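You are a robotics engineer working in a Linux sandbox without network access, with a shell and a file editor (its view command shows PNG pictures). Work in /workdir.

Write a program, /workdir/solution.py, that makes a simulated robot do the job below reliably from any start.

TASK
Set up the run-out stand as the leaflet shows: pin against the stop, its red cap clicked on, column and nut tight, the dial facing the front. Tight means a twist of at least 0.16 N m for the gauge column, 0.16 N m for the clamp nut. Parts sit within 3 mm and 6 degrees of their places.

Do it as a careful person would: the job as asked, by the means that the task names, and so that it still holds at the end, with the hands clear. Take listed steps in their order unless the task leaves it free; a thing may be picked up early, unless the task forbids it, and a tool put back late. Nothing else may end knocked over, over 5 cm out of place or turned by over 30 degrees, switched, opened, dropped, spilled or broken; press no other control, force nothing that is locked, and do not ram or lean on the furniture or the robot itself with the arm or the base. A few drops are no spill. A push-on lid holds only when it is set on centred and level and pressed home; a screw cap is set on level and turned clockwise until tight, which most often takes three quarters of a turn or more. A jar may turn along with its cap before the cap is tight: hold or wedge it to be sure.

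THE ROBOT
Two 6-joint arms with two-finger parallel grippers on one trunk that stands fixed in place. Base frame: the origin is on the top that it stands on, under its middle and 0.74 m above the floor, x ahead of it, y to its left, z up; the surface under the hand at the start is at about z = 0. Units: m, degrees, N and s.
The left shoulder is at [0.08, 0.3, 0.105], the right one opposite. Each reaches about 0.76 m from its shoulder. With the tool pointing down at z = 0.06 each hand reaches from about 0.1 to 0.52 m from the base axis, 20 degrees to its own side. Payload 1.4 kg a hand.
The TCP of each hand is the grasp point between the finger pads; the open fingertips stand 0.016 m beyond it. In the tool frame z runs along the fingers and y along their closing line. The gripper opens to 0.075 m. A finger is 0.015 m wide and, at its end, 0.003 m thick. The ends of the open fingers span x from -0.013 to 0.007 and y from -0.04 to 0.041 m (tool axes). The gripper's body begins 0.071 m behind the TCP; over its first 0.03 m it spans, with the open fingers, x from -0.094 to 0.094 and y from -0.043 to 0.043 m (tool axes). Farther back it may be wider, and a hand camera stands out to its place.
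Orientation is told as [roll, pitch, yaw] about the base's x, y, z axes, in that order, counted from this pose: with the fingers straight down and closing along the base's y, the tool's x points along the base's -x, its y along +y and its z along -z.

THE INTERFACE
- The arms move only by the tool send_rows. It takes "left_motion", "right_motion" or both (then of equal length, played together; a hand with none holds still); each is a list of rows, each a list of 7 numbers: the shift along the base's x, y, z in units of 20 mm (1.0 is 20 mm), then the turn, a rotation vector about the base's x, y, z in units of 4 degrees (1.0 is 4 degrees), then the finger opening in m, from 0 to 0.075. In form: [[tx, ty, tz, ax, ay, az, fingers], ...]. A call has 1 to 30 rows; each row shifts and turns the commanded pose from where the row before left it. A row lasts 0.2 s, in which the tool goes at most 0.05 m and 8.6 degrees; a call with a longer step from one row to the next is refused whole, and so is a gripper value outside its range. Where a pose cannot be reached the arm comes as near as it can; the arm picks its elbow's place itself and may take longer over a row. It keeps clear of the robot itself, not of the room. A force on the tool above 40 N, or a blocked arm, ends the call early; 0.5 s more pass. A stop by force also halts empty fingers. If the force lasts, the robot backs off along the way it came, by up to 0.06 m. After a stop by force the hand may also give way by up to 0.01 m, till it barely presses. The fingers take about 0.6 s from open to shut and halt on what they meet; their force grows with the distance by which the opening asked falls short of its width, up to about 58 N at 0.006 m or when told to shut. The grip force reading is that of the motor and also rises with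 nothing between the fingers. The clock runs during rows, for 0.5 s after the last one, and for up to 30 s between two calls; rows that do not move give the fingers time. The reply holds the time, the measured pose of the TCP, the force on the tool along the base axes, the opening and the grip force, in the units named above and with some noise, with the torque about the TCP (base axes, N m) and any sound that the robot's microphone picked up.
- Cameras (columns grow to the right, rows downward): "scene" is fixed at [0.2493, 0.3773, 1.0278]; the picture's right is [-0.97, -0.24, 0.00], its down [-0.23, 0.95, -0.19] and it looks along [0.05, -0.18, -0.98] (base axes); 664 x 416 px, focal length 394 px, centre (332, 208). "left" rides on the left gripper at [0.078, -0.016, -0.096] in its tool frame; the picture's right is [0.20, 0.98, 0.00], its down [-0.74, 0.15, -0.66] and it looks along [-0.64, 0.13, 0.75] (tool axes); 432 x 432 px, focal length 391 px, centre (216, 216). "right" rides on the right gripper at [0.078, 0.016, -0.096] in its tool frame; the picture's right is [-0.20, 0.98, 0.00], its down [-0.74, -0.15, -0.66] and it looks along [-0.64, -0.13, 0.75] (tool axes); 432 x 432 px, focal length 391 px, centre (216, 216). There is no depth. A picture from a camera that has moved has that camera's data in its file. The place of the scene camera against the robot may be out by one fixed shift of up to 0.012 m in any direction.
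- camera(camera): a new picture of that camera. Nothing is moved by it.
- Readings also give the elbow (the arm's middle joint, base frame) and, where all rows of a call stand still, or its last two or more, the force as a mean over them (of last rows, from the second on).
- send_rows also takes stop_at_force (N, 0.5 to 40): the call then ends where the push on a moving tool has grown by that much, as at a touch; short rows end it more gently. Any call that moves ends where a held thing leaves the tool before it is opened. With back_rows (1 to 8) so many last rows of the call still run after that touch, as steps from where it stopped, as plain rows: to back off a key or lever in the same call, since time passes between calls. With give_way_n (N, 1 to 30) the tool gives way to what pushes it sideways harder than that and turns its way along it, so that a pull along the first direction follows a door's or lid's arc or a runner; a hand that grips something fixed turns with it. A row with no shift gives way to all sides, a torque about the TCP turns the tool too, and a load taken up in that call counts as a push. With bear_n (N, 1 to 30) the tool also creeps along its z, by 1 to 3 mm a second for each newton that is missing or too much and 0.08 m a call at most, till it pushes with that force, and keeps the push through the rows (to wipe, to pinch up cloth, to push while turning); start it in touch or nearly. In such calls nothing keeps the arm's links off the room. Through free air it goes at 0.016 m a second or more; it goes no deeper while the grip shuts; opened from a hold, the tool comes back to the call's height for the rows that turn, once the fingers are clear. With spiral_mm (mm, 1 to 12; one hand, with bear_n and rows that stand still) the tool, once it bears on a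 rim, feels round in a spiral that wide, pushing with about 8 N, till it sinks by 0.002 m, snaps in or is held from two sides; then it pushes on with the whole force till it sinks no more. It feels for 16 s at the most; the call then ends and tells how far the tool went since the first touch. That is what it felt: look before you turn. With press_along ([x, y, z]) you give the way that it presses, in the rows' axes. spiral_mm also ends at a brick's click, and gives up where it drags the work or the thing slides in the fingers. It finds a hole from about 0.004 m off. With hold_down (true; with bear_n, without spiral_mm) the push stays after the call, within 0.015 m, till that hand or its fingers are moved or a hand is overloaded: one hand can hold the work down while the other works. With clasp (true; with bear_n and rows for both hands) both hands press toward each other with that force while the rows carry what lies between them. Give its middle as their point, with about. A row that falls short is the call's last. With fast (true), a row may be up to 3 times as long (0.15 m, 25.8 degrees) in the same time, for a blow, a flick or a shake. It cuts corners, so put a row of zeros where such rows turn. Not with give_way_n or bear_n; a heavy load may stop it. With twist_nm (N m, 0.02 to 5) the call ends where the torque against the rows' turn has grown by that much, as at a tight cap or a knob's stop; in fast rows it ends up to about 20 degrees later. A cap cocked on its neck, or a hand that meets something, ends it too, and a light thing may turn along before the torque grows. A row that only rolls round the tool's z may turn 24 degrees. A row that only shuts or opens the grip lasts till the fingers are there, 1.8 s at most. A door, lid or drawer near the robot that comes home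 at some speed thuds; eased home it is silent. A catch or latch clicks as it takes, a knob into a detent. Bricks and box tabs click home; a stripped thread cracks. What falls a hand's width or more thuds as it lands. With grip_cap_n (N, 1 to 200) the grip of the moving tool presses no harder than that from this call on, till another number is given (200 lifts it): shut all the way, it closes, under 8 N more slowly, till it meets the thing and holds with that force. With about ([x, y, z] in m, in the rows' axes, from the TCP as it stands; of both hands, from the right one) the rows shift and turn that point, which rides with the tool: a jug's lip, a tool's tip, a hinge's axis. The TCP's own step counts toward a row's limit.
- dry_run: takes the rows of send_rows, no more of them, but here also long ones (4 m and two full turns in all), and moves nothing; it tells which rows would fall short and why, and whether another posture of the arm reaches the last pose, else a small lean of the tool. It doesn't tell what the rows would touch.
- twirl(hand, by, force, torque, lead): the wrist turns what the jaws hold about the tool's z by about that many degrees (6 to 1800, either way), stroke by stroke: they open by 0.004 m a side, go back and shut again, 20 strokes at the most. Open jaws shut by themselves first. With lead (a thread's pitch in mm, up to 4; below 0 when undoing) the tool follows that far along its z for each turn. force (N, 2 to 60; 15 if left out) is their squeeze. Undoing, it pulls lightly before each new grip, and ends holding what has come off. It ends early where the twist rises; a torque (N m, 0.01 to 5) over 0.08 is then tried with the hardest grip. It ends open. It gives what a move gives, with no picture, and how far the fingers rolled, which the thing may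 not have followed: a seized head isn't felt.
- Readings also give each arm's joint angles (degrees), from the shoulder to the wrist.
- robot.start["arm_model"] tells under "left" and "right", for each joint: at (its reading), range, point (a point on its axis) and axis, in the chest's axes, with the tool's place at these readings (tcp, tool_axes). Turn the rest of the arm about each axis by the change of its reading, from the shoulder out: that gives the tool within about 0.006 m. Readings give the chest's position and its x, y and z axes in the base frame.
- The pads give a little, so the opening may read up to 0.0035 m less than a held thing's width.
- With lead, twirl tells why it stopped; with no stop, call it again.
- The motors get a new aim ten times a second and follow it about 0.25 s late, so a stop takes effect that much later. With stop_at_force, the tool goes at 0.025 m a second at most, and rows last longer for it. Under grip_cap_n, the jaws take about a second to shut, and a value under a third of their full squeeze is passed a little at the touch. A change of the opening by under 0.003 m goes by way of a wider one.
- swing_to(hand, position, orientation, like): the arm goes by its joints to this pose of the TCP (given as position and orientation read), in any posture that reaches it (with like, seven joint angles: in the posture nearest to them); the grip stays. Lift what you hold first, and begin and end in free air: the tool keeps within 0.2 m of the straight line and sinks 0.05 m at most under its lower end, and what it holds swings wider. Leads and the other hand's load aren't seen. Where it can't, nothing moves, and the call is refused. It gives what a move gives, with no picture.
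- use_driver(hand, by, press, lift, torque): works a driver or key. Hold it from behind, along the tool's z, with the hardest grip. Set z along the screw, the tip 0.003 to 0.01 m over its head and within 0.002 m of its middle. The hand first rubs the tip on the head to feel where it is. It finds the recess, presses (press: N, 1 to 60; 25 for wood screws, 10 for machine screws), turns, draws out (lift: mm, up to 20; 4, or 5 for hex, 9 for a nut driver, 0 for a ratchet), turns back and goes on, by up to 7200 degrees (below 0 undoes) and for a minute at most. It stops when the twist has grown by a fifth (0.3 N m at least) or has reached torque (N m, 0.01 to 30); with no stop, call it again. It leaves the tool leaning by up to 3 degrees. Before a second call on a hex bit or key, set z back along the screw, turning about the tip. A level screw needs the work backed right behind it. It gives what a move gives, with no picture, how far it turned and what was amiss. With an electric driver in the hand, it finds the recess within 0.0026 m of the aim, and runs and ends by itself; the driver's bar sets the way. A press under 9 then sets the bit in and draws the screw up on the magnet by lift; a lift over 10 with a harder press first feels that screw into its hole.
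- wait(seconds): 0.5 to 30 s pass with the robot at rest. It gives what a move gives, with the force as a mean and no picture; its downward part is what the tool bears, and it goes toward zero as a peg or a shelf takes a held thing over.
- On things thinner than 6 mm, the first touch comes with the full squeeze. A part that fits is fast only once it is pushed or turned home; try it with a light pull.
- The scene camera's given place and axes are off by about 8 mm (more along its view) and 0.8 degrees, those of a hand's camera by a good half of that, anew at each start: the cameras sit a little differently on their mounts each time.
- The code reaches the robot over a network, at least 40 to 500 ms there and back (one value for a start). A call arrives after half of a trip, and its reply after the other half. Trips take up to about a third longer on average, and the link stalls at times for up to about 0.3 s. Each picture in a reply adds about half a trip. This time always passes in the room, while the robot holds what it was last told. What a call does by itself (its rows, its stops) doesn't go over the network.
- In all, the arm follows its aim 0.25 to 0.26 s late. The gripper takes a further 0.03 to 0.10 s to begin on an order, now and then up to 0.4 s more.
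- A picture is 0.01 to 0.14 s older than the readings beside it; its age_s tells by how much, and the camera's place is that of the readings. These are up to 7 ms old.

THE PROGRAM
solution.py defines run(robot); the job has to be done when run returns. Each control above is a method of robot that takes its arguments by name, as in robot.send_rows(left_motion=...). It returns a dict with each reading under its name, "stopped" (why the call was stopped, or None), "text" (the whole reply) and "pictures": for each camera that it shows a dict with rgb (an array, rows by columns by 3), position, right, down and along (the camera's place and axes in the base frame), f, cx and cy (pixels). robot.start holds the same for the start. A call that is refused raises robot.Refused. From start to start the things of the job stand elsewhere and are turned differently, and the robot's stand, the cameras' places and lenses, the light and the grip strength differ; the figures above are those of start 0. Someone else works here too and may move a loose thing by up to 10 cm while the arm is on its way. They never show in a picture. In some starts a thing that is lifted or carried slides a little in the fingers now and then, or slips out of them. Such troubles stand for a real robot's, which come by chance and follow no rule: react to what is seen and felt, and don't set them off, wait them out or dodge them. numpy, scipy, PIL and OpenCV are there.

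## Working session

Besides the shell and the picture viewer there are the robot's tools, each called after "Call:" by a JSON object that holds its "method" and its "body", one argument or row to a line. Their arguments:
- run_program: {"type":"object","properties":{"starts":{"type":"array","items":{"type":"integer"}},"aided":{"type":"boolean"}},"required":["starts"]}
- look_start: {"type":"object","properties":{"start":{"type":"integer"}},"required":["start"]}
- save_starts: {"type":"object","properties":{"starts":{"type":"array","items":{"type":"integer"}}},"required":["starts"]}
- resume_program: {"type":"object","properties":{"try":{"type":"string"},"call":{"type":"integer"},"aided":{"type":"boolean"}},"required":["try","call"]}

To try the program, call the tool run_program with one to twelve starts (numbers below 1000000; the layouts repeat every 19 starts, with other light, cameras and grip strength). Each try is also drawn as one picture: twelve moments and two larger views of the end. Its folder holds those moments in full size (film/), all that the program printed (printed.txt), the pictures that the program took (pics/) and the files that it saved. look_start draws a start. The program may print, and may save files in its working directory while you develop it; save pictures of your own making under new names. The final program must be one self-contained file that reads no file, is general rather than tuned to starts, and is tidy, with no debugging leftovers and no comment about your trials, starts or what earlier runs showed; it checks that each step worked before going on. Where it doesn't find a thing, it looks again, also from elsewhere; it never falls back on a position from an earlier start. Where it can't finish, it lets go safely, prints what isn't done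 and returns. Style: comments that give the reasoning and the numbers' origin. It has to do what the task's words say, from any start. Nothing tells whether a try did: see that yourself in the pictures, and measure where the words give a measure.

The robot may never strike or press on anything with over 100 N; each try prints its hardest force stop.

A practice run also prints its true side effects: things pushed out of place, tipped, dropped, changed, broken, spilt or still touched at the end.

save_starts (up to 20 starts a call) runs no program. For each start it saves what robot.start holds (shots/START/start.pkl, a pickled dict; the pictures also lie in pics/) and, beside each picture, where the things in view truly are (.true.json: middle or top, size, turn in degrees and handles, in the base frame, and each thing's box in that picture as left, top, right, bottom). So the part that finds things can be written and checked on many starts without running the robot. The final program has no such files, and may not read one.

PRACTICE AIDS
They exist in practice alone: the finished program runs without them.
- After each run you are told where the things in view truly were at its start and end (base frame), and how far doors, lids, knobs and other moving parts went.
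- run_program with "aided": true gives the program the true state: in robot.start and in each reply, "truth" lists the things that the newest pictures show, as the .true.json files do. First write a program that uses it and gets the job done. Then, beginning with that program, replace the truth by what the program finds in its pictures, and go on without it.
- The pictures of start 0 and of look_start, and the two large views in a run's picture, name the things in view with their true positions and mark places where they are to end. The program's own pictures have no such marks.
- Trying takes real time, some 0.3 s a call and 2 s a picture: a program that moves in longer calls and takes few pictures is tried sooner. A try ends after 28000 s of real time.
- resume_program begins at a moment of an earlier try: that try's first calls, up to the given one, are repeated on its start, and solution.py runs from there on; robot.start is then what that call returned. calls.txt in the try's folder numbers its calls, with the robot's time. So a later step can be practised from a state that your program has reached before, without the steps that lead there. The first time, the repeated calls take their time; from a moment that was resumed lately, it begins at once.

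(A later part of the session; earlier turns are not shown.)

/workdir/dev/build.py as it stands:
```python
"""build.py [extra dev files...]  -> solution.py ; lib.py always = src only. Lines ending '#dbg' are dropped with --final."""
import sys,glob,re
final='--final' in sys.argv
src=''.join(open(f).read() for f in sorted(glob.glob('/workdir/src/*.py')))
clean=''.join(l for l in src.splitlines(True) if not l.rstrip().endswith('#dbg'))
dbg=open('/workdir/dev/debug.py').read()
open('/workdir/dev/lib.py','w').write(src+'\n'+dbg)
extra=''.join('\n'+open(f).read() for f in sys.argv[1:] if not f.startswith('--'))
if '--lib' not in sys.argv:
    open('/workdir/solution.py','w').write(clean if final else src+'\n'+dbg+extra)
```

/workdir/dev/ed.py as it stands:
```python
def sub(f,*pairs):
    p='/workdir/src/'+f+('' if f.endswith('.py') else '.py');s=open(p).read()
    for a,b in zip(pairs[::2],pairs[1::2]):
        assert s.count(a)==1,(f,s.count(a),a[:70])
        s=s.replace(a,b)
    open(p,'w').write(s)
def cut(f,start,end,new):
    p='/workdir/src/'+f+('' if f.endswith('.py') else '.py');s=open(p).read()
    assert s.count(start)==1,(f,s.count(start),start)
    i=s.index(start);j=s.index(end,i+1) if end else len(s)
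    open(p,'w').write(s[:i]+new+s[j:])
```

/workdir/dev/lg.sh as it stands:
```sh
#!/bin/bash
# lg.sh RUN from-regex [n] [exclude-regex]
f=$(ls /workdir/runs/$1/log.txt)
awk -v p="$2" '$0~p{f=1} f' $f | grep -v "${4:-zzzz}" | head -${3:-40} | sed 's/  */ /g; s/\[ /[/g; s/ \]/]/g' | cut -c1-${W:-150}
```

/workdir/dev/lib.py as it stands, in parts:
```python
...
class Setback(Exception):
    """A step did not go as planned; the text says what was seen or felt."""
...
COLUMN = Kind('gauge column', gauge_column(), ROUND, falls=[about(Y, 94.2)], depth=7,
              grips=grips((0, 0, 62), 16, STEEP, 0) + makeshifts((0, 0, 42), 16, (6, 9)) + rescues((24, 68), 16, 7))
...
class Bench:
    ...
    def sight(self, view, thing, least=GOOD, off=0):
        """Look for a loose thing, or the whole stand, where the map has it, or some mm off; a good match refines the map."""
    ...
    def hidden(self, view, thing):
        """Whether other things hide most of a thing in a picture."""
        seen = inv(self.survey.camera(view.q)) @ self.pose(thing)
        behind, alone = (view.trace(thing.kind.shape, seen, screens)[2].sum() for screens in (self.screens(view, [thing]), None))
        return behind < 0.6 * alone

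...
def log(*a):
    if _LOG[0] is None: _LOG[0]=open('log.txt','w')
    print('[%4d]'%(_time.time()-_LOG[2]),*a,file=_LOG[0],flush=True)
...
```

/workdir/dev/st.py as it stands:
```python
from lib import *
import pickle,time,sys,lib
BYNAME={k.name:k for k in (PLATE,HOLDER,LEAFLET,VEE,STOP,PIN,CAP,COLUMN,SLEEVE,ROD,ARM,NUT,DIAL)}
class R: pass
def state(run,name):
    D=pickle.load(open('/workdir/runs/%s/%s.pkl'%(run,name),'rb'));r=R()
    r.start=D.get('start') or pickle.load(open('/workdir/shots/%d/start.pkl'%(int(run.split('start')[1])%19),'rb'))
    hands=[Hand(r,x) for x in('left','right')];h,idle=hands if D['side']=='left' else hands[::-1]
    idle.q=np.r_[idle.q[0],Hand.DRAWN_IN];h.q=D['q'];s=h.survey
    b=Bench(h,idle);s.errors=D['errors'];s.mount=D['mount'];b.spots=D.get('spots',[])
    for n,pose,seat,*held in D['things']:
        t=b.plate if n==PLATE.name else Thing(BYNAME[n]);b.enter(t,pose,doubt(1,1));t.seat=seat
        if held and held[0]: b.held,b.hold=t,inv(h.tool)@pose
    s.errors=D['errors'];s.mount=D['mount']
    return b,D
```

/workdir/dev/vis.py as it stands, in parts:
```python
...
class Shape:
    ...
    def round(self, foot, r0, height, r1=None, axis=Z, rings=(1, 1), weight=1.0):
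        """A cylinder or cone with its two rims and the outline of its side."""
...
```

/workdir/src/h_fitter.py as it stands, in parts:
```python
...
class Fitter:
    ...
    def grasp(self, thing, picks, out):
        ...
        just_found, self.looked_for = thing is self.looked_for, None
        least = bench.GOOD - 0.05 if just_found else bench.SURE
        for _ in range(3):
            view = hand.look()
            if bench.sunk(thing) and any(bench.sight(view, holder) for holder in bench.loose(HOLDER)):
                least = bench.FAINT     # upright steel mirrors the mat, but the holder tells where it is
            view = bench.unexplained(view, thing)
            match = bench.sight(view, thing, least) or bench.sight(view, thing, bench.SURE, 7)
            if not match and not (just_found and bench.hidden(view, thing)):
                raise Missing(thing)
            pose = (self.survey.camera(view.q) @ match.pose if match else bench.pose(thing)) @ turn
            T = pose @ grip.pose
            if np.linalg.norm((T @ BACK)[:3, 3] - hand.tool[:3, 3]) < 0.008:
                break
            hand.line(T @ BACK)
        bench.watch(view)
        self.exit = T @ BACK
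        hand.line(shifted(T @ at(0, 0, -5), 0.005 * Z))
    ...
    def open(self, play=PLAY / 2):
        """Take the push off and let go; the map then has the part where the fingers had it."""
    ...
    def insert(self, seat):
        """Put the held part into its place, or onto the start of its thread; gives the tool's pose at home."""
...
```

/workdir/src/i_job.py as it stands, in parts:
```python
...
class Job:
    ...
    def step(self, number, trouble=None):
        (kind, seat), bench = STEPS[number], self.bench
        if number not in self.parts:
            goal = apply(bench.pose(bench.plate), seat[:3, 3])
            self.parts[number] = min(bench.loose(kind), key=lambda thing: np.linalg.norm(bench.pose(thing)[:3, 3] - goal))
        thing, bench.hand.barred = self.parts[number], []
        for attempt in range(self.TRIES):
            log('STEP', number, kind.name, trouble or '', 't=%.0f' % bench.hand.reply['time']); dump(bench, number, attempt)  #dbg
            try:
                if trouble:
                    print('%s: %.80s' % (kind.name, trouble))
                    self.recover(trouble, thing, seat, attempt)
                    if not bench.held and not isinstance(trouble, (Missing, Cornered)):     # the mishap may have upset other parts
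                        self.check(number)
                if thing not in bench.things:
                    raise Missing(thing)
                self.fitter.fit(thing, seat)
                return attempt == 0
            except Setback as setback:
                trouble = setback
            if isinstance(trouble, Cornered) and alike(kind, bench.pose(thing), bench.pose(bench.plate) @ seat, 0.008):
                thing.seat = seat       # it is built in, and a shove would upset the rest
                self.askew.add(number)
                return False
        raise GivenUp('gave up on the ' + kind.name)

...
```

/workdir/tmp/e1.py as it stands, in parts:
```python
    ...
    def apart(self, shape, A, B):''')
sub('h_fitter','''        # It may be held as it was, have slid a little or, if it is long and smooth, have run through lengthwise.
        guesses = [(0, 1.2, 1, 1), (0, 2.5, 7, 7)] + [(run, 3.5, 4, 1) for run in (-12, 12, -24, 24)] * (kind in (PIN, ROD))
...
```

```bash
cd /workdir; grep "found gauge column\|found clamp nut" runs/032_start34/log.txt | cut -c1-200; W=190 dev/lg.sh 032_start34 'STEP 5 gauge column  ' 32 'tempered\|slide level' | head -40;  W=190 dev/lg.sh 032_start34 'STEP 9 clamp nut  ' 10 'tempered\|slide level'
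```

```text
[ 360]   found clamp nut [ 457. -312.    9.] TRUE [([0.466, -0.309, 0.01], -33.0, 0)] 20
[ 507]   found gauge column [ 512. -224.   42.] TRUE [([0.522, -0.219, 0.045], -48.0, 0)] 30
[1916]   found gauge column [ 516. -224.   45.] TRUE [([0.522, -0.219, 0.045], -48.0, 0)] 169
[2459]   found clamp nut [ 502. -267.    9.] TRUE [([0.513, -0.264, 0.01], -31.0, 0)] 226
[1527] STEP 5 gauge column t=897
[1528] plan gauge column direct 1.1
[1533] pick gauge column [0. 0. 62.] [180. 10. 180.] [9. 49. 24. 97. -3. -7.]
[1534] sight gauge column score 0.54 len 183 [-1.8 0.68 -1.38 -0.7 0.41 0.61] 167
[1534] sight gauge column score 0.53 len 182 [-1.93 0.56 -1.38 -0.91 0.65 0.09] 168
[1534] STEP 5 gauge column the gauge column is not where it was t=903
[1549] rank gauge column 2 15 [0.52] [515.7 -222.2 -0.5] [-0.3 0.3 0.1]
[1565] rank gauge column 2 16 [0.49] [515.7 -224. -0.] [0.1 -0.1 -0.1]
[1611] rank gauge column 7 15 [0.52, 0.38] [515.7 -224. -0.1] [0. 0.1 0.]
[1638] rank gauge column 2 16 [0.48, 0.36] [514.1 -225.1 -0.5] [-0.3 0.2 0.2]
[1660] rank gauge column 9 14 [0.53, 0.5, 0.39] [515.7 -223.5 -3.1] [-0.9 0.7 -0.1]
[1692] rank gauge column 2 15 [0.53, 0.51] [516.8 -223. -1.] [0.2 -0.5 -0.2]
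[1716] rank gauge column 3 29 [0.41, 0.39] [512.5 -228.2 3.7] [2.3 10.2 134.2]
[1751] rank gauge column 2 30 [0.44, 0.34] [509.8 -229. 2.8] [-9.5 3.9 -26.4]
[1788] no route [98. -25. 101. 99. 0. 0.]
[1833] no route [80. -5. 74. 99. 0. 0.]
[1833] no route [98. -5. 74. 99. 0. 0.]
[1886] rank gauge column 35 15 [0.53] [514.3 -224.9 -1.1] [-0.8 0.6 -0.]
[1916] rank gauge column 2 16 [0.52, 0.32] [515.2 -224. 0.2] [-0.5 0.8 0.]
[1916] found gauge column [516. -224. 45.] TRUE [([0.522, -0.219, 0.045], -48.0, 0)] 169
[1916] sight gauge column score 0.61 len 187 [-0.11 0.03 0.17 0.37 0.04 0.89] 170
[1916] truly [([0.522, -0.219, 0.045], -48.0, 0)]
[1917] plan gauge column direct 1.1
[1925] pick gauge column [0. 0. 62.] [180. 10. 180.] [10. 48. 25. 96. -2. -7.]
[1926] sight gauge column score 0.57 len 184 [-0.43 1.39 -0.25 -0.25 0.13 3.19] 171
[1934] gripped 0.0152 59.7 [-0.38 -0.22 0.91 0.01 -0.04 0.02]
[1936] hold score 0.63 len 142 [0.4 0.04 0.5 0.21 -1.72 -0.04] tilt 1.0 z 59.3 [(0, 61)] 172
[1944] hold score 0.76 len 141 [0.15 -0.06 -0.05 0.03 -0.14 -0.01] tilt 0.6 z 86.2 [(1, 87)] 173
[1944] plate score 0.79 len 113 [1.29 3.14 0.8 0.94 0.1 0.43] 174
[1944] miss [2.49 -0.51 -7.61 0.38 -0.7 0.38]
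[1949] hold score 0.76 len 141 [0.07 -0.01 -0.03 -0.04 -0.07 0.] tilt 0.5 z 78.6 [(1, 79)] 175
[1949] plate score 0.78 len 101 [1.73 1.46 0.46 0.71 0.09 0.09] 176
[2436] STEP 9 clamp nut t=1549
[2436] plan clamp nut direct 4.3
[2441] pick clamp nut [-0.9 0. 19.9] [180. 10. 180.] [-2. 26. 70. 71. -2. -3.]
[2442] sight clamp nut score 0.01 len 107 [0.26 -0.07 0.23 -0.01 -0.04 -0.] 224
[2442] sight clamp nut score 0.01 len 107 [1.55 -2.05 -0.34 -0.06 0.05 -0.] 225
[2442] STEP 9 clamp nut the clamp nut is not where it was t=1556
[2458] rank clamp nut 2 21 [0.68, 0.6, 0.55, 0.49] [501.8 -266.7 -0.8] [-0. 0.1 0.]
[2459] found clamp nut [502. -267. 9.] TRUE [([0.513, -0.264, 0.01], -31.0, 0)] 226
[2459] sight clamp nut score 0.72 len 112 [-0.52 0.1 -0.88 -0.03 0.15 0.04] 227
[2459] truly [([0.513, -0.264, 0.01], -31.0, 0)]
```

```bash
cd /workdir; python - <<'E'
import glob,re,numpy as np,collections
S=collections.defaultdict(list)
for f in sorted(glob.glob('runs/02[5-9]*_start*/log.txt')+glob.glob('runs/03*_start*/log.txt')):
    L=open(f).read().split('\n')
    for i,l in enumerate(L):
        m=re.search(r'pick (.+?) \[',l)
        if not m: continue
        n=m.group(1); sc=[]
        for k in L[i+1:i+5]:
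            mm=re.search(r'sight %s score ([\d.]+)'%n,k)
            if mm: sc.append(float(mm.group(1)))
            elif 'sight' not in k and 'watch' not in k: break
        if not sc: continue
        S[n].append(sc[0])
        if 0.33<sc[0]<0.565:
            nxt=[k for k in L[i+1:i+8] if 'STEP' in k or 'gripped' in k or 'closed on' in k]
            print(f[5:16],n,sc,nxt[0][6:90] if nxt else '')
for n,v in S.items(): print(n,len(v),np.percentile(v,[2,10,50]).round(2))
E
```

```text
025_start2/ red cap [0.49, 0.86]    gripped 0.0345 54.0 [-0.05 -0.89  0.81 -0.2  -0.07 -0.03]
025_start8/ test pin [0.55, 0.71]    gripped 0.011 56.0 [ 1.83 -0.99 -1.72  0.05 -0.3  -0.02]
025_start9/ guide rod [0.46]    gripped 0.0086 53.7 [-0.11  0.07 -0.23  0.12  0.18 -0.21]
029_start1/ guide rod [0.53]    gripped 0.0088 53.1 [-0.58  0.5   2.67  0.05 -0.27  0.05]
029_start2/ red cap [0.48, 0.86]    gripped 0.034 54.5 [-0.11  0.88 -0.97  0.18  0.02  0.21]
029_start5/ guide rod [0.53]    gripped 0.0086 55.6 [ 0.64 -0.08  0.63 -0.06 -0.08  0.14]
029_start9/ guide rod [0.55]    gripped 0.0087 54.2 [ 0.25 -0.25  0.62  0.   -0.05  0.01]
030_start5/ guide rod [0.51]    gripped 0.0089 55.7 [ 1.48 -0.33  2.58 -0.11 -0.17  0.06]
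031_start20 guide rod [0.41]    gripped 0.0088 53.3 [ 4.8   1.07  3.78  0.09 -0.94 -0.03]
031_start35 guide rod [0.55]    gripped 0.0089 51.8 [ 0.95 -0.08  0.16 -0.12 -0.16  0.16]
031_start5/ guide rod [0.46]    gripped 0.0086 56.0 [ 0.53 -0.89  1.61 -0.   -0.16 -0.01]
032_start28 guide rod [0.52]    gripped 0.0088 53.9 [ 2.49 -0.18  0.33 -0.01 -0.31  0.  ]
032_start31 guide rod [0.52]    gripped 0.0087 55.3 [ 0.14  0.53  0.75  0.03 -0.3   0.12]
032_start34 test pin [0.38, 0.78, 0.81]    gripped 0.0107 59.8 [-0.65 -0.02 -0.14 -0.15 -0.04  0.19]
032_start34 gauge column [0.54, 0.53]  STEP 5 gauge column the gauge column is not where it was t=903
032_start34 guide rod [0.55]    gripped 0.0088 59.6 [-0.16  0.65 -0.28 -0.01 -0.1  -0.07]
032_start38 guide rod [0.5]    gripped 0.0087 58.2 [ 0.47  0.78  0.7  -0.02 -0.24  0.09]
032_start39 red cap [0.56, 0.54, 0.76]    gripped 0.0334 52.7 [-1.95  0.45 -0.49  0.01  0.79  0.47]
vee block 129 [0.01 0.63 0.72]
end stop 58 [0.74 0.77 0.82]
test pin 60 [0.56 0.62 0.79]
red cap 98 [0.32 0.65 0.79]
gauge column 57 [0.57 0.59 0.66]
height sleeve 53 [0.33 0.7  0.83]
guide rod 53 [0.46 0.52 0.67]
gauge arm 58 [0.7  0.74 0.83]
clamp nut 50 [0.57 0.75 0.84]
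dial gauge 73 [0.61 0.67 0.82]
```

```bash
cd /workdir; python - <<'E'
import sys; sys.path.insert(0,'dev')
from ed import *
sub('h_fitter','''            if not match and not (just_found and bench.hidden(view, thing)):
''','''            if not match and thing.kind is COLUMN:      # its shaft mirrors the mat, and nothing near fits better
                match = bench.sight(view, thing)
            if not match and not (just_found and bench.hidden(view, thing)):
''')
sub('i_job','''                trouble = setback
            if isinstance''','''                trouble = setback
            except (np.linalg.LinAlgError, cv2.error):
                trouble = Setback('a picture could not be made sense of')
            if isinstance''')
E
python dev/build.py; cd tmp; time python ../dev/t72.py 200; cat ../dev/x_drop.py
```

```text
Counter({0: 166, 1: 27, -1: 5, -2: 1, -3: 1})

# dev only: let go of the part in mid-carry, to exercise the recovery
import random as _random
_DROP=dict(done=set(),job=None)
_reach=Space.reach; _must=Hand.must; _row=Hand._row; _step=Job.step
def _step2(self,number,trouble=None):
    _DROP['job']=self;_DROP['n']=number
    return _step(self,number,trouble)
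def _reach2(self,goal,speed=0.035,then=()):
    n=_DROP.get('n')
    self.hand.doom=self.load is not None and n not in _DROP['done'] and n in DROP_STEPS and _random.random()<DROP_P
    try: return _reach(self,goal,speed,then)
    finally: self.hand.doom=False
def _must2(self,postures,**o):
    if getattr(self,'doom',False) and len(postures)>4:
        _DROP['done'].add(_DROP['n']);self.doom=False
        k=_random.randint(2,len(postures)-2);self.count=k;w=self.width
        _must(self,postures[:k+4],**o);self.count=None
        log('  INDUCED',k,len(postures),show(self.tool))
        self.width=None;self.grip(w+0.012);self.width=w
        raise Dropped('induced')
    return _must(self,postures,**o)
def _row2(self,step):
    if getattr(self,'count',None) is not None:
        self.count-=1
        if self.count==0: self.opening=min(OPEN,self.width+0.012)
    return _row(self,step)
Space.reach=_reach2;Hand.must=_must2;Hand._row=_row2;Job.step=_step2
DROP_STEPS=range(11);DROP_P=0.6
real	1m15.604s
user	2m23.464s
sys	0m0.507s
```

Call:
{"method": "run_program", "body": {
  "starts": [37,56,75,45,49,40,41,42,43,44,46,47],
  "aided": true
}}

```text
start 37: the program ran to its end; ended at 1365 s after 864 calls; force stops 0; side effects: none; picture: runs/033_start37/film.png
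truly, at the start (base frame, m): stand base middle [0.341, 0.173, 0.016], turned -156.0 degrees; vee block middle [0.249, 0.325, 0.02], turned -117.0 degrees; vee block middle [0.312, 0.459, 0.02], turned -78.0 degrees; end stop middle [0.574, 0.47, 0.031], turned -152.0 degrees; stepped test pin middle [0.551, 0.248, 0.083], turned -143.0 degrees; guide rod middle [0.594, 0.28, 0.065], turned -143.0 degrees; height sleeve middle [0.084, 0.026, 0.025], turned -171.0 degrees; gauge arm middle [0.113, 0.188, 0.008], turned 152.0 degrees; dial gauge middle [0.65, 0.322, 0.061], turned -131.0 degrees; turning cap middle [0.135, -0.011, 0.009], turned -127.0 degrees; gauge column middle [0.223, 0.003, 0.045], turned -122.0 degrees; clamp nut middle [0.131, 0.111, 0.01], turned -151.0 degrees; marker pen middle [0.262, -0.346, 0.009], turned -165.0 degrees; gauge holder middle [0.6, 0.285, 0.023], turned -143.0 degrees; leaflet middle [0.571, 0.0, 0.133], turned -136.0 degrees
truly, at the end (base frame, m): stand base middle [0.341, 0.173, 0.016], turned -156.0 degrees; vee block middle [0.369, 0.222, 0.043], turned -156.0 degrees; vee block middle [0.286, 0.186, 0.043], turned -156.0 degrees; end stop middle [0.405, 0.238, 0.042], turned 114.0 degrees; stepped test pin middle [0.329, 0.205, 0.059], turned 114.0 degrees; guide rod middle [0.344, 0.166, 0.058], turned 172.0 degrees; height sleeve middle [0.359, 0.133, 0.065], turned -40.0 degrees; gauge arm middle [0.344, 0.167, 0.097], turned -157.0 degrees; dial gauge middle [0.328, 0.205, 0.12], turned -155.0 degrees; turning cap middle [0.264, 0.176, 0.059], turned -66.0 degrees; gauge column middle [0.359, 0.133, 0.068], turned -37.0 degrees; clamp nut middle [0.359, 0.133, 0.116], turned -161.0 degrees; marker pen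 middle [0.262, -0.346, 0.009], turned -165.0 degrees; worn wheel middle [-0.12, -0.474, 0.007], turned -135.0 degrees
end stop: the part has slipped out of the fingers
gauge arm: no grip on the gauge arm is within reach
gauge arm: no grip on the gauge arm is within reach
The stand is set up.

start 56: the program ran to its end; ended at 1509 s after 821 calls; force stops 0; side effects: none; picture: runs/033_start56/film.png
truly, at the start (base frame, m): stand base middle [0.341, 0.173, 0.016], turned -156.0 degrees; vee block middle [0.249, 0.325, 0.02], turned -117.0 degrees; vee block middle [0.312, 0.459, 0.02], turned -78.0 degrees; end stop middle [0.574, 0.47, 0.031], turned -152.0 degrees; stepped test pin middle [0.551, 0.248, 0.083], turned -143.0 degrees; guide rod middle [0.594, 0.28, 0.065], turned -143.0 degrees; height sleeve middle [0.084, 0.026, 0.025], turned -171.0 degrees; gauge arm middle [0.113, 0.188, 0.008], turned 152.0 degrees; dial gauge middle [0.65, 0.322, 0.061], turned -131.0 degrees; turning cap middle [0.135, -0.011, 0.009], turned -127.0 degrees; gauge column middle [0.223, 0.003, 0.045], turned -122.0 degrees; clamp nut middle [0.131, 0.111, 0.01], turned -151.0 degrees; marker pen middle [0.262, -0.346, 0.009], turned -165.0 degrees; gauge holder middle [0.6, 0.285, 0.023], turned -143.0 degrees; leaflet middle [0.571, 0.0, 0.133], turned -136.0 degrees
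truly, at the end (base frame, m): stand base middle [0.341, 0.173, 0.016], turned -156.0 degrees; vee block middle [0.369, 0.222, 0.043], turned -156.0 degrees; vee block middle [0.286, 0.186, 0.043], turned -156.0 degrees; end stop middle [0.406, 0.238, 0.042], turned -156.0 degrees; stepped test pin middle [0.33, 0.205, 0.059], turned 114.0 degrees; guide rod middle [0.344, 0.166, 0.058], turned 146.0 degrees; height sleeve middle [0.359, 0.133, 0.065], turned -37.0 degrees; gauge arm middle [0.344, 0.168, 0.097], turned -157.0 degrees; dial gauge middle [0.328, 0.205, 0.12], turned -156.0 degrees; turning cap middle [0.265, 0.176, 0.059], turned -66.0 degrees; gauge column middle [0.359, 0.133, 0.068], turned -34.0 degrees; clamp nut middle [0.359, 0.133, 0.116], turned -171.0 degrees; marker pen middle [0.262, -0.346, 0.009], turned -165.0 degrees; worn wheel middle [-0.12, -0.474, 0.007], turned -135.0 degrees; gauge holder middle [0.6, 0.285, 0.023], turned -143.0 degrees
gauge arm: no grip on the gauge arm is within reach
gauge arm: no grip on the gauge arm is within reach
The stand is set up.

start 75: the program ran to its end; ended at 1352 s after 837 calls; force stops 0; side effects: none; picture: runs/033_start75/film.png
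truly, at the start (base frame, m): stand base middle [0.341, 0.173, 0.016], turned -156.0 degrees; vee block middle [0.249, 0.325, 0.02], turned -117.0 degrees; vee block middle [0.312, 0.459, 0.02], turned -78.0 degrees; end stop middle [0.574, 0.47, 0.031], turned -152.0 degrees; stepped test pin middle [0.551, 0.248, 0.083], turned -143.0 degrees; guide rod middle [0.594, 0.28, 0.065], turned -143.0 degrees; height sleeve middle [0.084, 0.026, 0.025], turned -171.0 degrees; gauge arm middle [0.113, 0.188, 0.008], turned 152.0 degrees; dial gauge middle [0.65, 0.322, 0.061], turned -131.0 degrees; turning cap middle [0.135, -0.011, 0.009], turned -127.0 degrees; gauge column middle [0.223, 0.003, 0.045], turned -122.0 degrees; clamp nut middle [0.131, 0.111, 0.01], turned -151.0 degrees; marker pen middle [0.262, -0.346, 0.009], turned -165.0 degrees; gauge holder middle [0.6, 0.285, 0.023], turned -143.0 degrees; leaflet middle [0.571, 0.0, 0.133], turned -136.0 degrees
truly, at the end (base frame, m): stand base middle [0.341, 0.173, 0.016], turned -156.0 degrees; vee block middle [0.369, 0.222, 0.043], turned -156.0 degrees; vee block middle [0.286, 0.186, 0.043], turned -156.0 degrees; end stop middle [0.406, 0.239, 0.042], turned -156.0 degrees; stepped test pin middle [0.33, 0.205, 0.059], turned 114.0 degrees; guide rod middle [0.344, 0.166, 0.058], turned 152.0 degrees; height sleeve middle [0.359, 0.133, 0.065], turned -45.0 degrees; gauge arm middle [0.344, 0.167, 0.097], turned -156.0 degrees; dial gauge middle [0.327, 0.204, 0.12], turned -157.0 degrees; turning cap middle [0.265, 0.176, 0.059], turned -66.0 degrees; gauge column middle [0.359, 0.133, 0.068], turned -36.0 degrees; clamp nut middle [0.359, 0.133, 0.116], turned -158.0 degrees; marker pen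 middle [0.262, -0.346, 0.009], turned -165.0 degrees; gauge holder middle [0.6, 0.285, 0.023], turned -143.0 degrees
gauge arm: no grip on the gauge arm is within reach
gauge arm: no grip on the gauge arm is within reach
The stand is set up.

start 45: the program ran to its end; ended at 1652 s after 1093 calls; force stops 0; side effects: none; picture: runs/033_start45/film.png
truly, at the start (base frame, m): stand base middle [0.355, 0.121, 0.016], turned -148.0 degrees; vee block middle [0.224, 0.319, 0.02], turned -102.0 degrees; vee block middle [0.372, 0.367, 0.02], turned -53.0 degrees; end stop middle [0.509, 0.429, 0.031], turned -153.0 degrees; stepped test pin middle [0.471, 0.259, 0.083], turned -157.0 degrees; guide rod middle [0.521, 0.28, 0.065], turned -157.0 degrees; height sleeve middle [0.309, -0.127, 0.025], turned -173.0 degrees; gauge arm middle [0.059, 0.143, 0.008], turned 163.0 degrees; dial gauge middle [0.585, 0.307, 0.061], turned -145.0 degrees; turning cap middle [0.131, -0.074, 0.009], turned -110.0 degrees; gauge column middle [0.28, -0.075, 0.045], turned -155.0 degrees; clamp nut middle [0.212, 0.025, 0.01], turned -174.0 degrees; marker pen middle [0.262, -0.417, 0.009], turned -165.0 degrees; leaflet middle [0.545, -0.013, 0.133], turned -132.0 degrees; gauge holder middle [0.528, 0.283, 0.023], turned -157.0 degrees
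truly, at the end (base frame, m): stand base middle [0.355, 0.121, 0.016], turned -148.0 degrees; vee block middle [0.299, 0.126, 0.043], turned -148.0 degrees; vee block middle [0.375, 0.174, 0.043], turned 32.0 degrees; end stop middle [0.408, 0.195, 0.042], turned 122.0 degrees; stepped test pin middle [0.338, 0.151, 0.059], turned 122.0 degrees; guide rod middle [0.359, 0.114, 0.058], turned 151.0 degrees; height sleeve middle [0.378, 0.084, 0.065], turned -115.0 degrees; gauge arm middle [0.358, 0.116, 0.097], turned -148.0 degrees; dial gauge middle [0.337, 0.15, 0.12], turned -147.0 degrees; turning cap middle [0.278, 0.113, 0.059], turned 122.0 degrees; gauge column middle [0.378, 0.084, 0.068], turned -77.0 degrees; clamp nut middle [0.378, 0.084, 0.116], turned 159.0 degrees; marker pen middle [0.262, -0.417, 0.009], turned -165.0 degrees; gauge holder middle [0.528, 0.283, 0.023], turned -157.0 degrees; leaflet middle [0.545, -0.013, 0.133], turned -132.0 degrees
vee block: the vee block is not where it was
gauge arm: no grip on the gauge arm is within reach
gauge arm: no grip on the gauge arm is within reach
The stand is set up.

start 49: the program ran to its end; ended at 2042 s after 1171 calls; force stops 0; side effects: none; picture: runs/033_start49/film.png
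truly, at the start (base frame, m): stand base middle [0.302, 0.205, 0.016], turned -110.0 degrees; vee block middle [0.314, 0.42, 0.02], turned -139.0 degrees; vee block middle [0.418, 0.432, 0.02], turned -23.0 degrees; end stop middle [0.475, 0.488, 0.031], turned -103.0 degrees; stepped test pin middle [0.476, 0.343, 0.083], turned -145.0 degrees; guide rod middle [0.52, 0.374, 0.065], turned -145.0 degrees; height sleeve middle [0.122, -0.049, 0.025], turned -128.0 degrees; gauge arm middle [0.081, 0.135, 0.008], turned 167.0 degrees; dial gauge middle [0.577, 0.414, 0.061], turned -133.0 degrees; turning cap middle [0.114, 0.038, 0.009], turned -119.0 degrees; gauge column middle [0.246, -0.015, 0.045], turned -120.0 degrees; clamp nut middle [0.19, 0.062, 0.01], turned -116.0 degrees; marker pen middle [0.262, -0.346, 0.009], turned -165.0 degrees; leaflet middle [0.496, -0.014, 0.133], turned -147.0 degrees; gauge holder middle [0.526, 0.379, 0.023], turned -145.0 degrees
truly, at the end (base frame, m): stand base middle [0.302, 0.205, 0.016], turned -110.0 degrees; vee block middle [0.285, 0.259, 0.043], turned -110.0 degrees; vee block middle [0.254, 0.174, 0.043], turned -110.0 degrees; end stop middle [0.3, 0.298, 0.042], turned -110.0 degrees; stepped test pin middle [0.271, 0.221, 0.059], turned 160.0 degrees; gauge arm middle [0.308, 0.204, 0.097], turned -113.0 degrees; dial gauge middle [0.27, 0.219, 0.12], turned -111.0 degrees; turning cap middle [0.246, 0.153, 0.059], turned 160.0 degrees; clamp nut middle [0.343, 0.19, 0.116], turned -108.0 degrees; marker pen middle [0.262, -0.346, 0.009], turned -165.0 degrees; leaflet middle [0.496, -0.014, 0.133], turned -147.0 degrees
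gauge arm: no grip on the gauge arm is within reach
gauge arm: no grip on the gauge arm is within reach
clamp nut: the clamp nut is not where it was
The stand is set up.

start 40: the program ran to its end; ended at 1665 s after 963 calls; force stops 0; side effects: none; picture: runs/033_start40/film.png
truly, at the start (base frame, m): stand base middle [0.321, 0.173, 0.016], turned -112.0 degrees; vee block middle [0.295, 0.39, 0.02], turned -127.0 degrees; vee block middle [0.341, 0.502, 0.02], turned -85.0 degrees; end stop middle [0.427, 0.51, 0.031], turned -93.0 degrees; stepped test pin middle [0.563, 0.254, 0.083], turned -125.0 degrees; guide rod middle [0.594, 0.298, 0.065], turned -125.0 degrees; height sleeve middle [0.114, 0.053, 0.025], turned -108.0 degrees; gauge arm middle [0.128, 0.182, 0.008], turned 127.0 degrees; dial gauge middle [0.634, 0.355, 0.061], turned -113.0 degrees; turning cap middle [0.053, 0.107, 0.009], turned -169.0 degrees; gauge column middle [0.296, -0.023, 0.045], turned -130.0 degrees; marker pen middle [0.262, -0.346, 0.009], turned -165.0 degrees; gauge holder middle [0.599, 0.304, 0.023], turned -125.0 degrees; leaflet middle [0.583, 0.024, 0.133], turned -141.0 degrees
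truly, at the end (base frame, m): stand base middle [0.321, 0.173, 0.016], turned -112.0 degrees; vee block middle [0.306, 0.228, 0.043], turned -112.0 degrees; vee block middle [0.273, 0.144, 0.043], turned 68.0 degrees; end stop middle [0.321, 0.265, 0.042], turned -22.0 degrees; stepped test pin middle [0.29, 0.188, 0.059], turned 158.0 degrees; height sleeve middle [0.362, 0.157, 0.065], turned -58.0 degrees; gauge arm middle [0.326, 0.171, 0.097], turned -112.0 degrees; dial gauge middle [0.289, 0.186, 0.12], turned -112.0 degrees; turning cap middle [0.264, 0.122, 0.059], turned -22.0 degrees; gauge column middle [0.361, 0.157, 0.068], turned -139.0 degrees; clamp nut middle [0.361, 0.157, 0.116], turned 136.0 degrees; marker pen middle [0.262, -0.346, 0.009], turned -165.0 degrees; worn wheel middle [-0.12, -0.474, 0.007], turned -135.0 degrees
red cap: the red cap is not where it was
The stand is set up.

start 41: the program ran to its end; ended at 1176 s after 790 calls; force stops 0; side effects: none; picture: runs/033_start41/film.png
truly, at the start (base frame, m): stand base middle [0.289, 0.195, 0.016], turned -125.0 degrees; vee block middle [0.429, 0.274, 0.02], turned -160.0 degrees; vee block middle [0.425, 0.417, 0.02], turned -39.0 degrees; end stop middle [0.43, 0.537, 0.031], turned -159.0 degrees; stepped test pin middle [0.467, 0.15, 0.083], turned -124.0 degrees; guide rod middle [0.497, 0.195, 0.065], turned -124.0 degrees; height sleeve middle [0.339, -0.036, 0.025], turned -122.0 degrees; gauge arm middle [0.074, 0.136, 0.008], turned 105.0 degrees; dial gauge middle [0.536, 0.253, 0.061], turned -112.0 degrees; turning cap middle [0.217, -0.037, 0.009], turned -152.0 degrees; gauge column middle [0.381, 0.006, 0.045], turned -119.0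 degrees; clamp nut middle [0.222, 0.041, 0.01], turned -145.0 degrees; marker pen middle [0.262, -0.346, 0.009], turned -165.0 degrees; gauge holder middle [0.502, 0.201, 0.023], turned -124.0 degrees; leaflet middle [0.562, -0.004, 0.133], turned -133.0 degrees
truly, at the end (base frame, m): stand base middle [0.289, 0.195, 0.016], turned -125.0 degrees; vee block middle [0.287, 0.251, 0.043], turned -125.0 degrees; vee block middle [0.235, 0.178, 0.043], turned 55.0 degrees; end stop middle [0.31, 0.284, 0.042], turned 145.0 degrees; stepped test pin middle [0.262, 0.216, 0.059], turned 145.0 degrees; guide rod middle [0.295, 0.19, 0.058], turned -138.0 degrees; height sleeve middle [0.325, 0.169, 0.065], turned -101.0 degrees; gauge arm middle [0.294, 0.191, 0.097], turned -126.0 degrees; dial gauge middle [0.262, 0.215, 0.12], turned -124.0 degrees; turning cap middle [0.221, 0.157, 0.059], turned 145.0 degrees; gauge column middle [0.325, 0.169, 0.068], turned -48.0 degrees; clamp nut middle [0.325, 0.169, 0.116], turned -150.0 degrees; marker pen middle [0.262, -0.346, 0.009], turned -165.0 degrees; gauge holder middle [0.502, 0.202, 0.023], turned -124.0 degrees; worn wheel middle [-0.12, -0.474, 0.007], turned -135.0 degrees
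The stand is set up.

start 42: the program ran to its end; ended at 1518 s after 956 calls; force stops 0; side effects: none; picture: runs/033_start42/film.png
truly, at the start (base frame, m): stand base middle [0.321, 0.165, 0.016], turned -128.0 degrees; vee block middle [0.281, 0.332, 0.02], turned -121.0 degrees; vee block middle [0.391, 0.454, 0.02], turned -89.0 degrees; end stop middle [0.327, 0.469, 0.031], turned -139.0 degrees; stepped test pin middle [0.489, 0.29, 0.083], turned -128.0 degrees; guide rod middle [0.522, 0.333, 0.065], turned -128.0 degrees; height sleeve middle [0.249, -0.042, 0.025], turned -105.0 degrees; gauge arm middle [0.1, 0.095, 0.008], turned 161.0 degrees; dial gauge middle [0.564, 0.389, 0.061], turned -116.0 degrees; turning cap middle [0.137, -0.024, 0.009], turned -145.0 degrees; gauge column middle [0.347, -0.008, 0.045], turned -114.0 degrees; clamp nut middle [0.22, 0.041, 0.01], turned -124.0 degrees; marker pen middle [0.262, -0.346, 0.009], turned -165.0 degrees; leaflet middle [0.583, 0.031, 0.133], turned -133.0 degrees; gauge holder middle [0.526, 0.34, 0.023], turned -128.0 degrees
truly, at the end (base frame, m): stand base middle [0.321, 0.165, 0.016], turned -128.0 degrees; vee block middle [0.322, 0.222, 0.043], turned -128.0 degrees; vee block middle [0.267, 0.151, 0.043], turned -128.0 degrees; end stop middle [0.347, 0.253, 0.042], turned -128.0 degrees; stepped test pin middle [0.296, 0.188, 0.059], turned 142.0 degrees; guide rod middle [0.327, 0.16, 0.058], turned 162.0 degrees; height sleeve middle [0.356, 0.138, 0.065], turned -72.0 degrees; gauge arm middle [0.326, 0.162, 0.097], turned -128.0 degrees; dial gauge middle [0.295, 0.187, 0.12], turned -127.0 degrees; turning cap middle [0.252, 0.131, 0.059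], turned 142.0 degrees; gauge column middle [0.356, 0.138, 0.068], turned -52.0 degrees; clamp nut middle [0.356, 0.138, 0.116], turned -102.0 degrees; marker pen middle [0.262, -0.346, 0.009], turned -165.0 degrees; worn wheel middle [-0.12, -0.474, 0.007], turned -135.0 degrees; gauge holder middle [0.527, 0.34, 0.023], turned -128.0 degrees
vee block: the vee block has turned in the fingers
vee block: the vee block does not go into its place
The stand is set up.

start 43: the program ran to its end; ended at 1311 s after 886 calls; force stops 0; side effects: none; picture: runs/033_start43/film.png
truly, at the start (base frame, m): stand base middle [0.29, 0.202, 0.016], turned -147.0 degrees; vee block middle [0.287, 0.384, 0.02], turned -120.0 degrees; vee block middle [0.462, 0.384, 0.02], turned -15.0 degrees; end stop middle [0.528, 0.363, 0.031], turned -129.0 degrees; stepped test pin middle [0.522, 0.225, 0.083], turned -144.0 degrees; guide rod middle [0.566, 0.257, 0.065], turned -144.0 degrees; height sleeve middle [0.312, -0.07, 0.025], turned -104.0 degrees; gauge arm middle [0.09, 0.109, 0.008], turned 121.0 degrees; dial gauge middle [0.622, 0.298, 0.061], turned -132.0 degrees; turning cap middle [0.171, -0.033, 0.009], turned -168.0 degrees; gauge column middle [0.287, -0.019, 0.045], turned -143.0 degrees; clamp nut middle [0.191, 0.064, 0.01], turned -167.0 degrees; marker pen middle [0.262, -0.346, 0.009], turned -165.0 degrees; gauge holder middle [0.572, 0.262, 0.023], turned -144.0 degrees; leaflet middle [0.58, 0.002, 0.133], turned -137.0 degrees
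truly, at the end (base frame, m): stand base middle [0.29, 0.202, 0.016], turned -147.0 degrees; vee block middle [0.309, 0.254, 0.043], turned -147.0 degrees; vee block middle [0.234, 0.205, 0.043], turned 33.0 degrees; end stop middle [0.343, 0.276, 0.042], turned -147.0 degrees; stepped test pin middle [0.274, 0.231, 0.059], turned 123.0 degrees; guide rod middle [0.294, 0.195, 0.058], turned 161.0 degrees; height sleeve middle [0.314, 0.164, 0.065], turned -88.0 degrees; gauge arm middle [0.293, 0.196, 0.097], turned -146.0 degrees; dial gauge middle [0.271, 0.229, 0.12], turned -147.0 degrees; turning cap middle [0.214, 0.192, 0.059], turned 123.0 degrees; gauge column middle [0.314, 0.165, 0.068], turned -154.0 degrees; clamp nut middle [0.314, 0.165, 0.116], turned -178.0 degrees; marker pen middle [0.262, -0.346, 0.009], turned -165.0 degrees; worn wheel middle [-0.12, -0.474, 0.007], turned -135.0 degrees
vee block: the vee block is not where it was
dial gauge: the dial gauge does not sit right
The stand is set up.

start 44: the program ran to its end; ended at 1200 s after 825 calls; force stops 0; side effects: none; picture: runs/033_start44/film.png
truly, at the start (base frame, m): stand base middle [0.318, 0.183, 0.016], turned -135.0 degrees; vee block middle [0.358, 0.395, 0.02], turned -108.0 degrees; vee block middle [0.441, 0.372, 0.02], turned -24.0 degrees; end stop middle [0.433, 0.53, 0.031], turned -110.0 degrees; stepped test pin middle [0.486, 0.24, 0.083], turned -144.0 degrees; guide rod middle [0.53, 0.272, 0.065], turned -144.0 degrees; height sleeve middle [0.238, -0.017, 0.025], turned -151.0 degrees; gauge arm middle [0.059, 0.104, 0.008], turned 109.0 degrees; dial gauge middle [0.587, 0.313, 0.061], turned -132.0 degrees; turning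 cap middle [0.121, 0.0, 0.009], turned -148.0 degrees; gauge column middle [0.316, 0.017, 0.045], turned -161.0 degrees; clamp nut middle [0.137, 0.19, 0.01], turned -135.0 degrees; marker pen middle [0.262, -0.346, 0.009], turned -165.0 degrees; gauge holder middle [0.536, 0.276, 0.023], turned -144.0 degrees; leaflet middle [0.545, 0.007, 0.133], turned -126.0 degrees
truly, at the end (base frame, m): stand base middle [0.318, 0.183, 0.016], turned -135.0 degrees; vee block middle [0.325, 0.239, 0.043], turned -135.0 degrees; vee block middle [0.262, 0.175, 0.043], turned 45.0 degrees; end stop middle [0.353, 0.268, 0.042], turned 135.0 degrees; stepped test pin middle [0.295, 0.209, 0.059], turned 135.0 degrees; guide rod middle [0.323, 0.178, 0.058], turned 163.0 degrees; height sleeve middle [0.349, 0.152, 0.065], turned -117.0 degrees; gauge arm middle [0.322, 0.179, 0.097], turned -135.0 degrees; dial gauge middle [0.294, 0.207, 0.12], turned -134.0 degrees; turning cap middle [0.245, 0.158, 0.059], turned 135.0 degrees; gauge column middle [0.349, 0.152, 0.068], turned -23.0 degrees; clamp nut middle [0.349, 0.152, 0.116], turned 128.0 degrees; marker pen middle [0.262, -0.346, 0.009], turned -165.0 degrees; gauge holder middle [0.538, 0.276, 0.023], turned -145.0 degrees; leaflet middle [0.545, 0.007, 0.133], turned -126.0 degrees
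The stand is set up.

start 46: the program ran to its end; ended at 1320 s after 857 calls; force stops 0; side effects: none; picture: runs/033_start46/film.png
truly, at the start (base frame, m): stand base middle [0.286, 0.224, 0.016], turned -164.0 degrees; vee block middle [0.346, 0.391, 0.02], turned -127.0 degrees; vee block middle [0.412, 0.459, 0.02], turned -57.0 degrees; end stop middle [0.51, 0.487, 0.031], turned -158.0 degrees; stepped test pin middle [0.483, 0.314, 0.083], turned -164.0 degrees; guide rod middle [0.535, 0.33, 0.065], turned -164.0 degrees; height sleeve middle [0.141, -0.058, 0.025], turned -101.0 degrees; gauge arm middle [0.075, 0.106, 0.008], turned 146.0 degrees; dial gauge middle [0.602, 0.349, 0.061], turned -152.0 degrees; turning cap middle [0.225, 0.009, 0.009], turned -154.0 degrees; gauge column middle [0.336, 0.059, 0.045], turned -111.0 degrees; clamp nut middle [0.178, 0.071, 0.01], turned -134.0 degrees; marker pen middle [0.262, -0.346, 0.009], turned -165.0 degrees; leaflet middle [0.55, 0.029, 0.133], turned -124.0 degrees
truly, at the end (base frame, m): stand base middle [0.286, 0.224, 0.016], turned -164.0 degrees; vee block middle [0.32, 0.269, 0.043], turned -164.0 degrees; vee block middle [0.234, 0.244, 0.043], turned 16.0 degrees; end stop middle [0.359, 0.28, 0.042], turned -164.0 degrees; stepped test pin middle [0.279, 0.257, 0.059], turned 106.0 degrees; guide rod middle [0.288, 0.216, 0.058], turned 120.0 degrees; height sleeve middle [0.298, 0.181, 0.065], turned -60.0 degrees; gauge arm middle [0.288, 0.218, 0.097], turned -164.0 degrees; dial gauge middle [0.278, 0.256, 0.12], turned -164.0 degrees; turning cap middle [0.21, 0.237, 0.059], turned 106.0 degrees; gauge column middle [0.298, 0.181, 0.068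], turned 9.0 degrees; clamp nut middle [0.298, 0.181, 0.116], turned -164.0 degrees; marker pen middle [0.262, -0.346, 0.009], turned -165.0 degrees; worn wheel middle [-0.12, -0.474, 0.007], turned -135.0 degrees; gauge holder middle [0.542, 0.332, 0.023], turned -164.0 degrees; leaflet middle [0.55, 0.029, 0.133], turned -124.0 degrees
The stand is set up.

start 47: the program ran to its end; ended at 1210 s after 851 calls; force stops 0; side effects: none; picture: runs/033_start47/film.png
truly, at the start (base frame, m): stand base middle [0.3, 0.216, 0.016], turned -126.0 degrees; vee block middle [0.23, 0.381, 0.02], turned -141.0 degrees; vee block middle [0.388, 0.418, 0.02], turned -69.0 degrees; end stop middle [0.426, 0.537, 0.031], turned -125.0 degrees; stepped test pin middle [0.492, 0.25, 0.083], turned -132.0 degrees; guide rod middle [0.528, 0.29, 0.065], turned -132.0 degrees; height sleeve middle [0.193, -0.042, 0.025], turned -126.0 degrees; gauge arm middle [0.084, 0.164, 0.008], turned 143.0 degrees; dial gauge middle [0.575, 0.342, 0.061], turned -120.0 degrees; turning cap middle [0.166, 0.017, 0.009], turned -125.0 degrees; gauge column middle [0.243, 0.037, 0.045], turned -155.0 degrees; clamp nut middle [0.149, 0.091, 0.01], turned -144.0 degrees; marker pen middle [0.262, -0.346, 0.009], turned -165.0 degrees; leaflet middle [0.497, 0.012, 0.133], turned -127.0 degrees
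truly, at the end (base frame, m): stand base middle [0.3, 0.216, 0.016], turned -126.0 degrees; vee block middle [0.3, 0.272, 0.043], turned -126.0 degrees; vee block middle [0.247, 0.2, 0.043], turned -126.0 degrees; end stop middle [0.324, 0.304, 0.042], turned -126.0 degrees; stepped test pin middle [0.274, 0.237, 0.059], turned 144.0 degrees; guide rod middle [0.307, 0.211, 0.058], turned 177.0 degrees; height sleeve middle [0.336, 0.189, 0.065], turned -93.0 degrees; gauge arm middle [0.306, 0.212, 0.097], turned -127.0 degrees; dial gauge middle [0.273, 0.237, 0.12], turned -127.0 degrees; turning cap middle [0.232, 0.18, 0.059], turned 144.0 degrees; gauge column middle [0.336, 0.19, 0.068], turned -70.0 degrees; clamp nut middle [0.336, 0.19, 0.116], turned -151.0 degrees; marker pen middle [0.262, -0.346, 0.009], turned -165.0 degrees; leaflet middle [0.497, 0.012, 0.133], turned -127.0 degrees; worn wheel middle [-0.12, -0.474, 0.007], turned -135.0 degrees; gauge holder middle [0.533, 0.296, 0.023], turned -132.0 degrees
The stand is set up.
```

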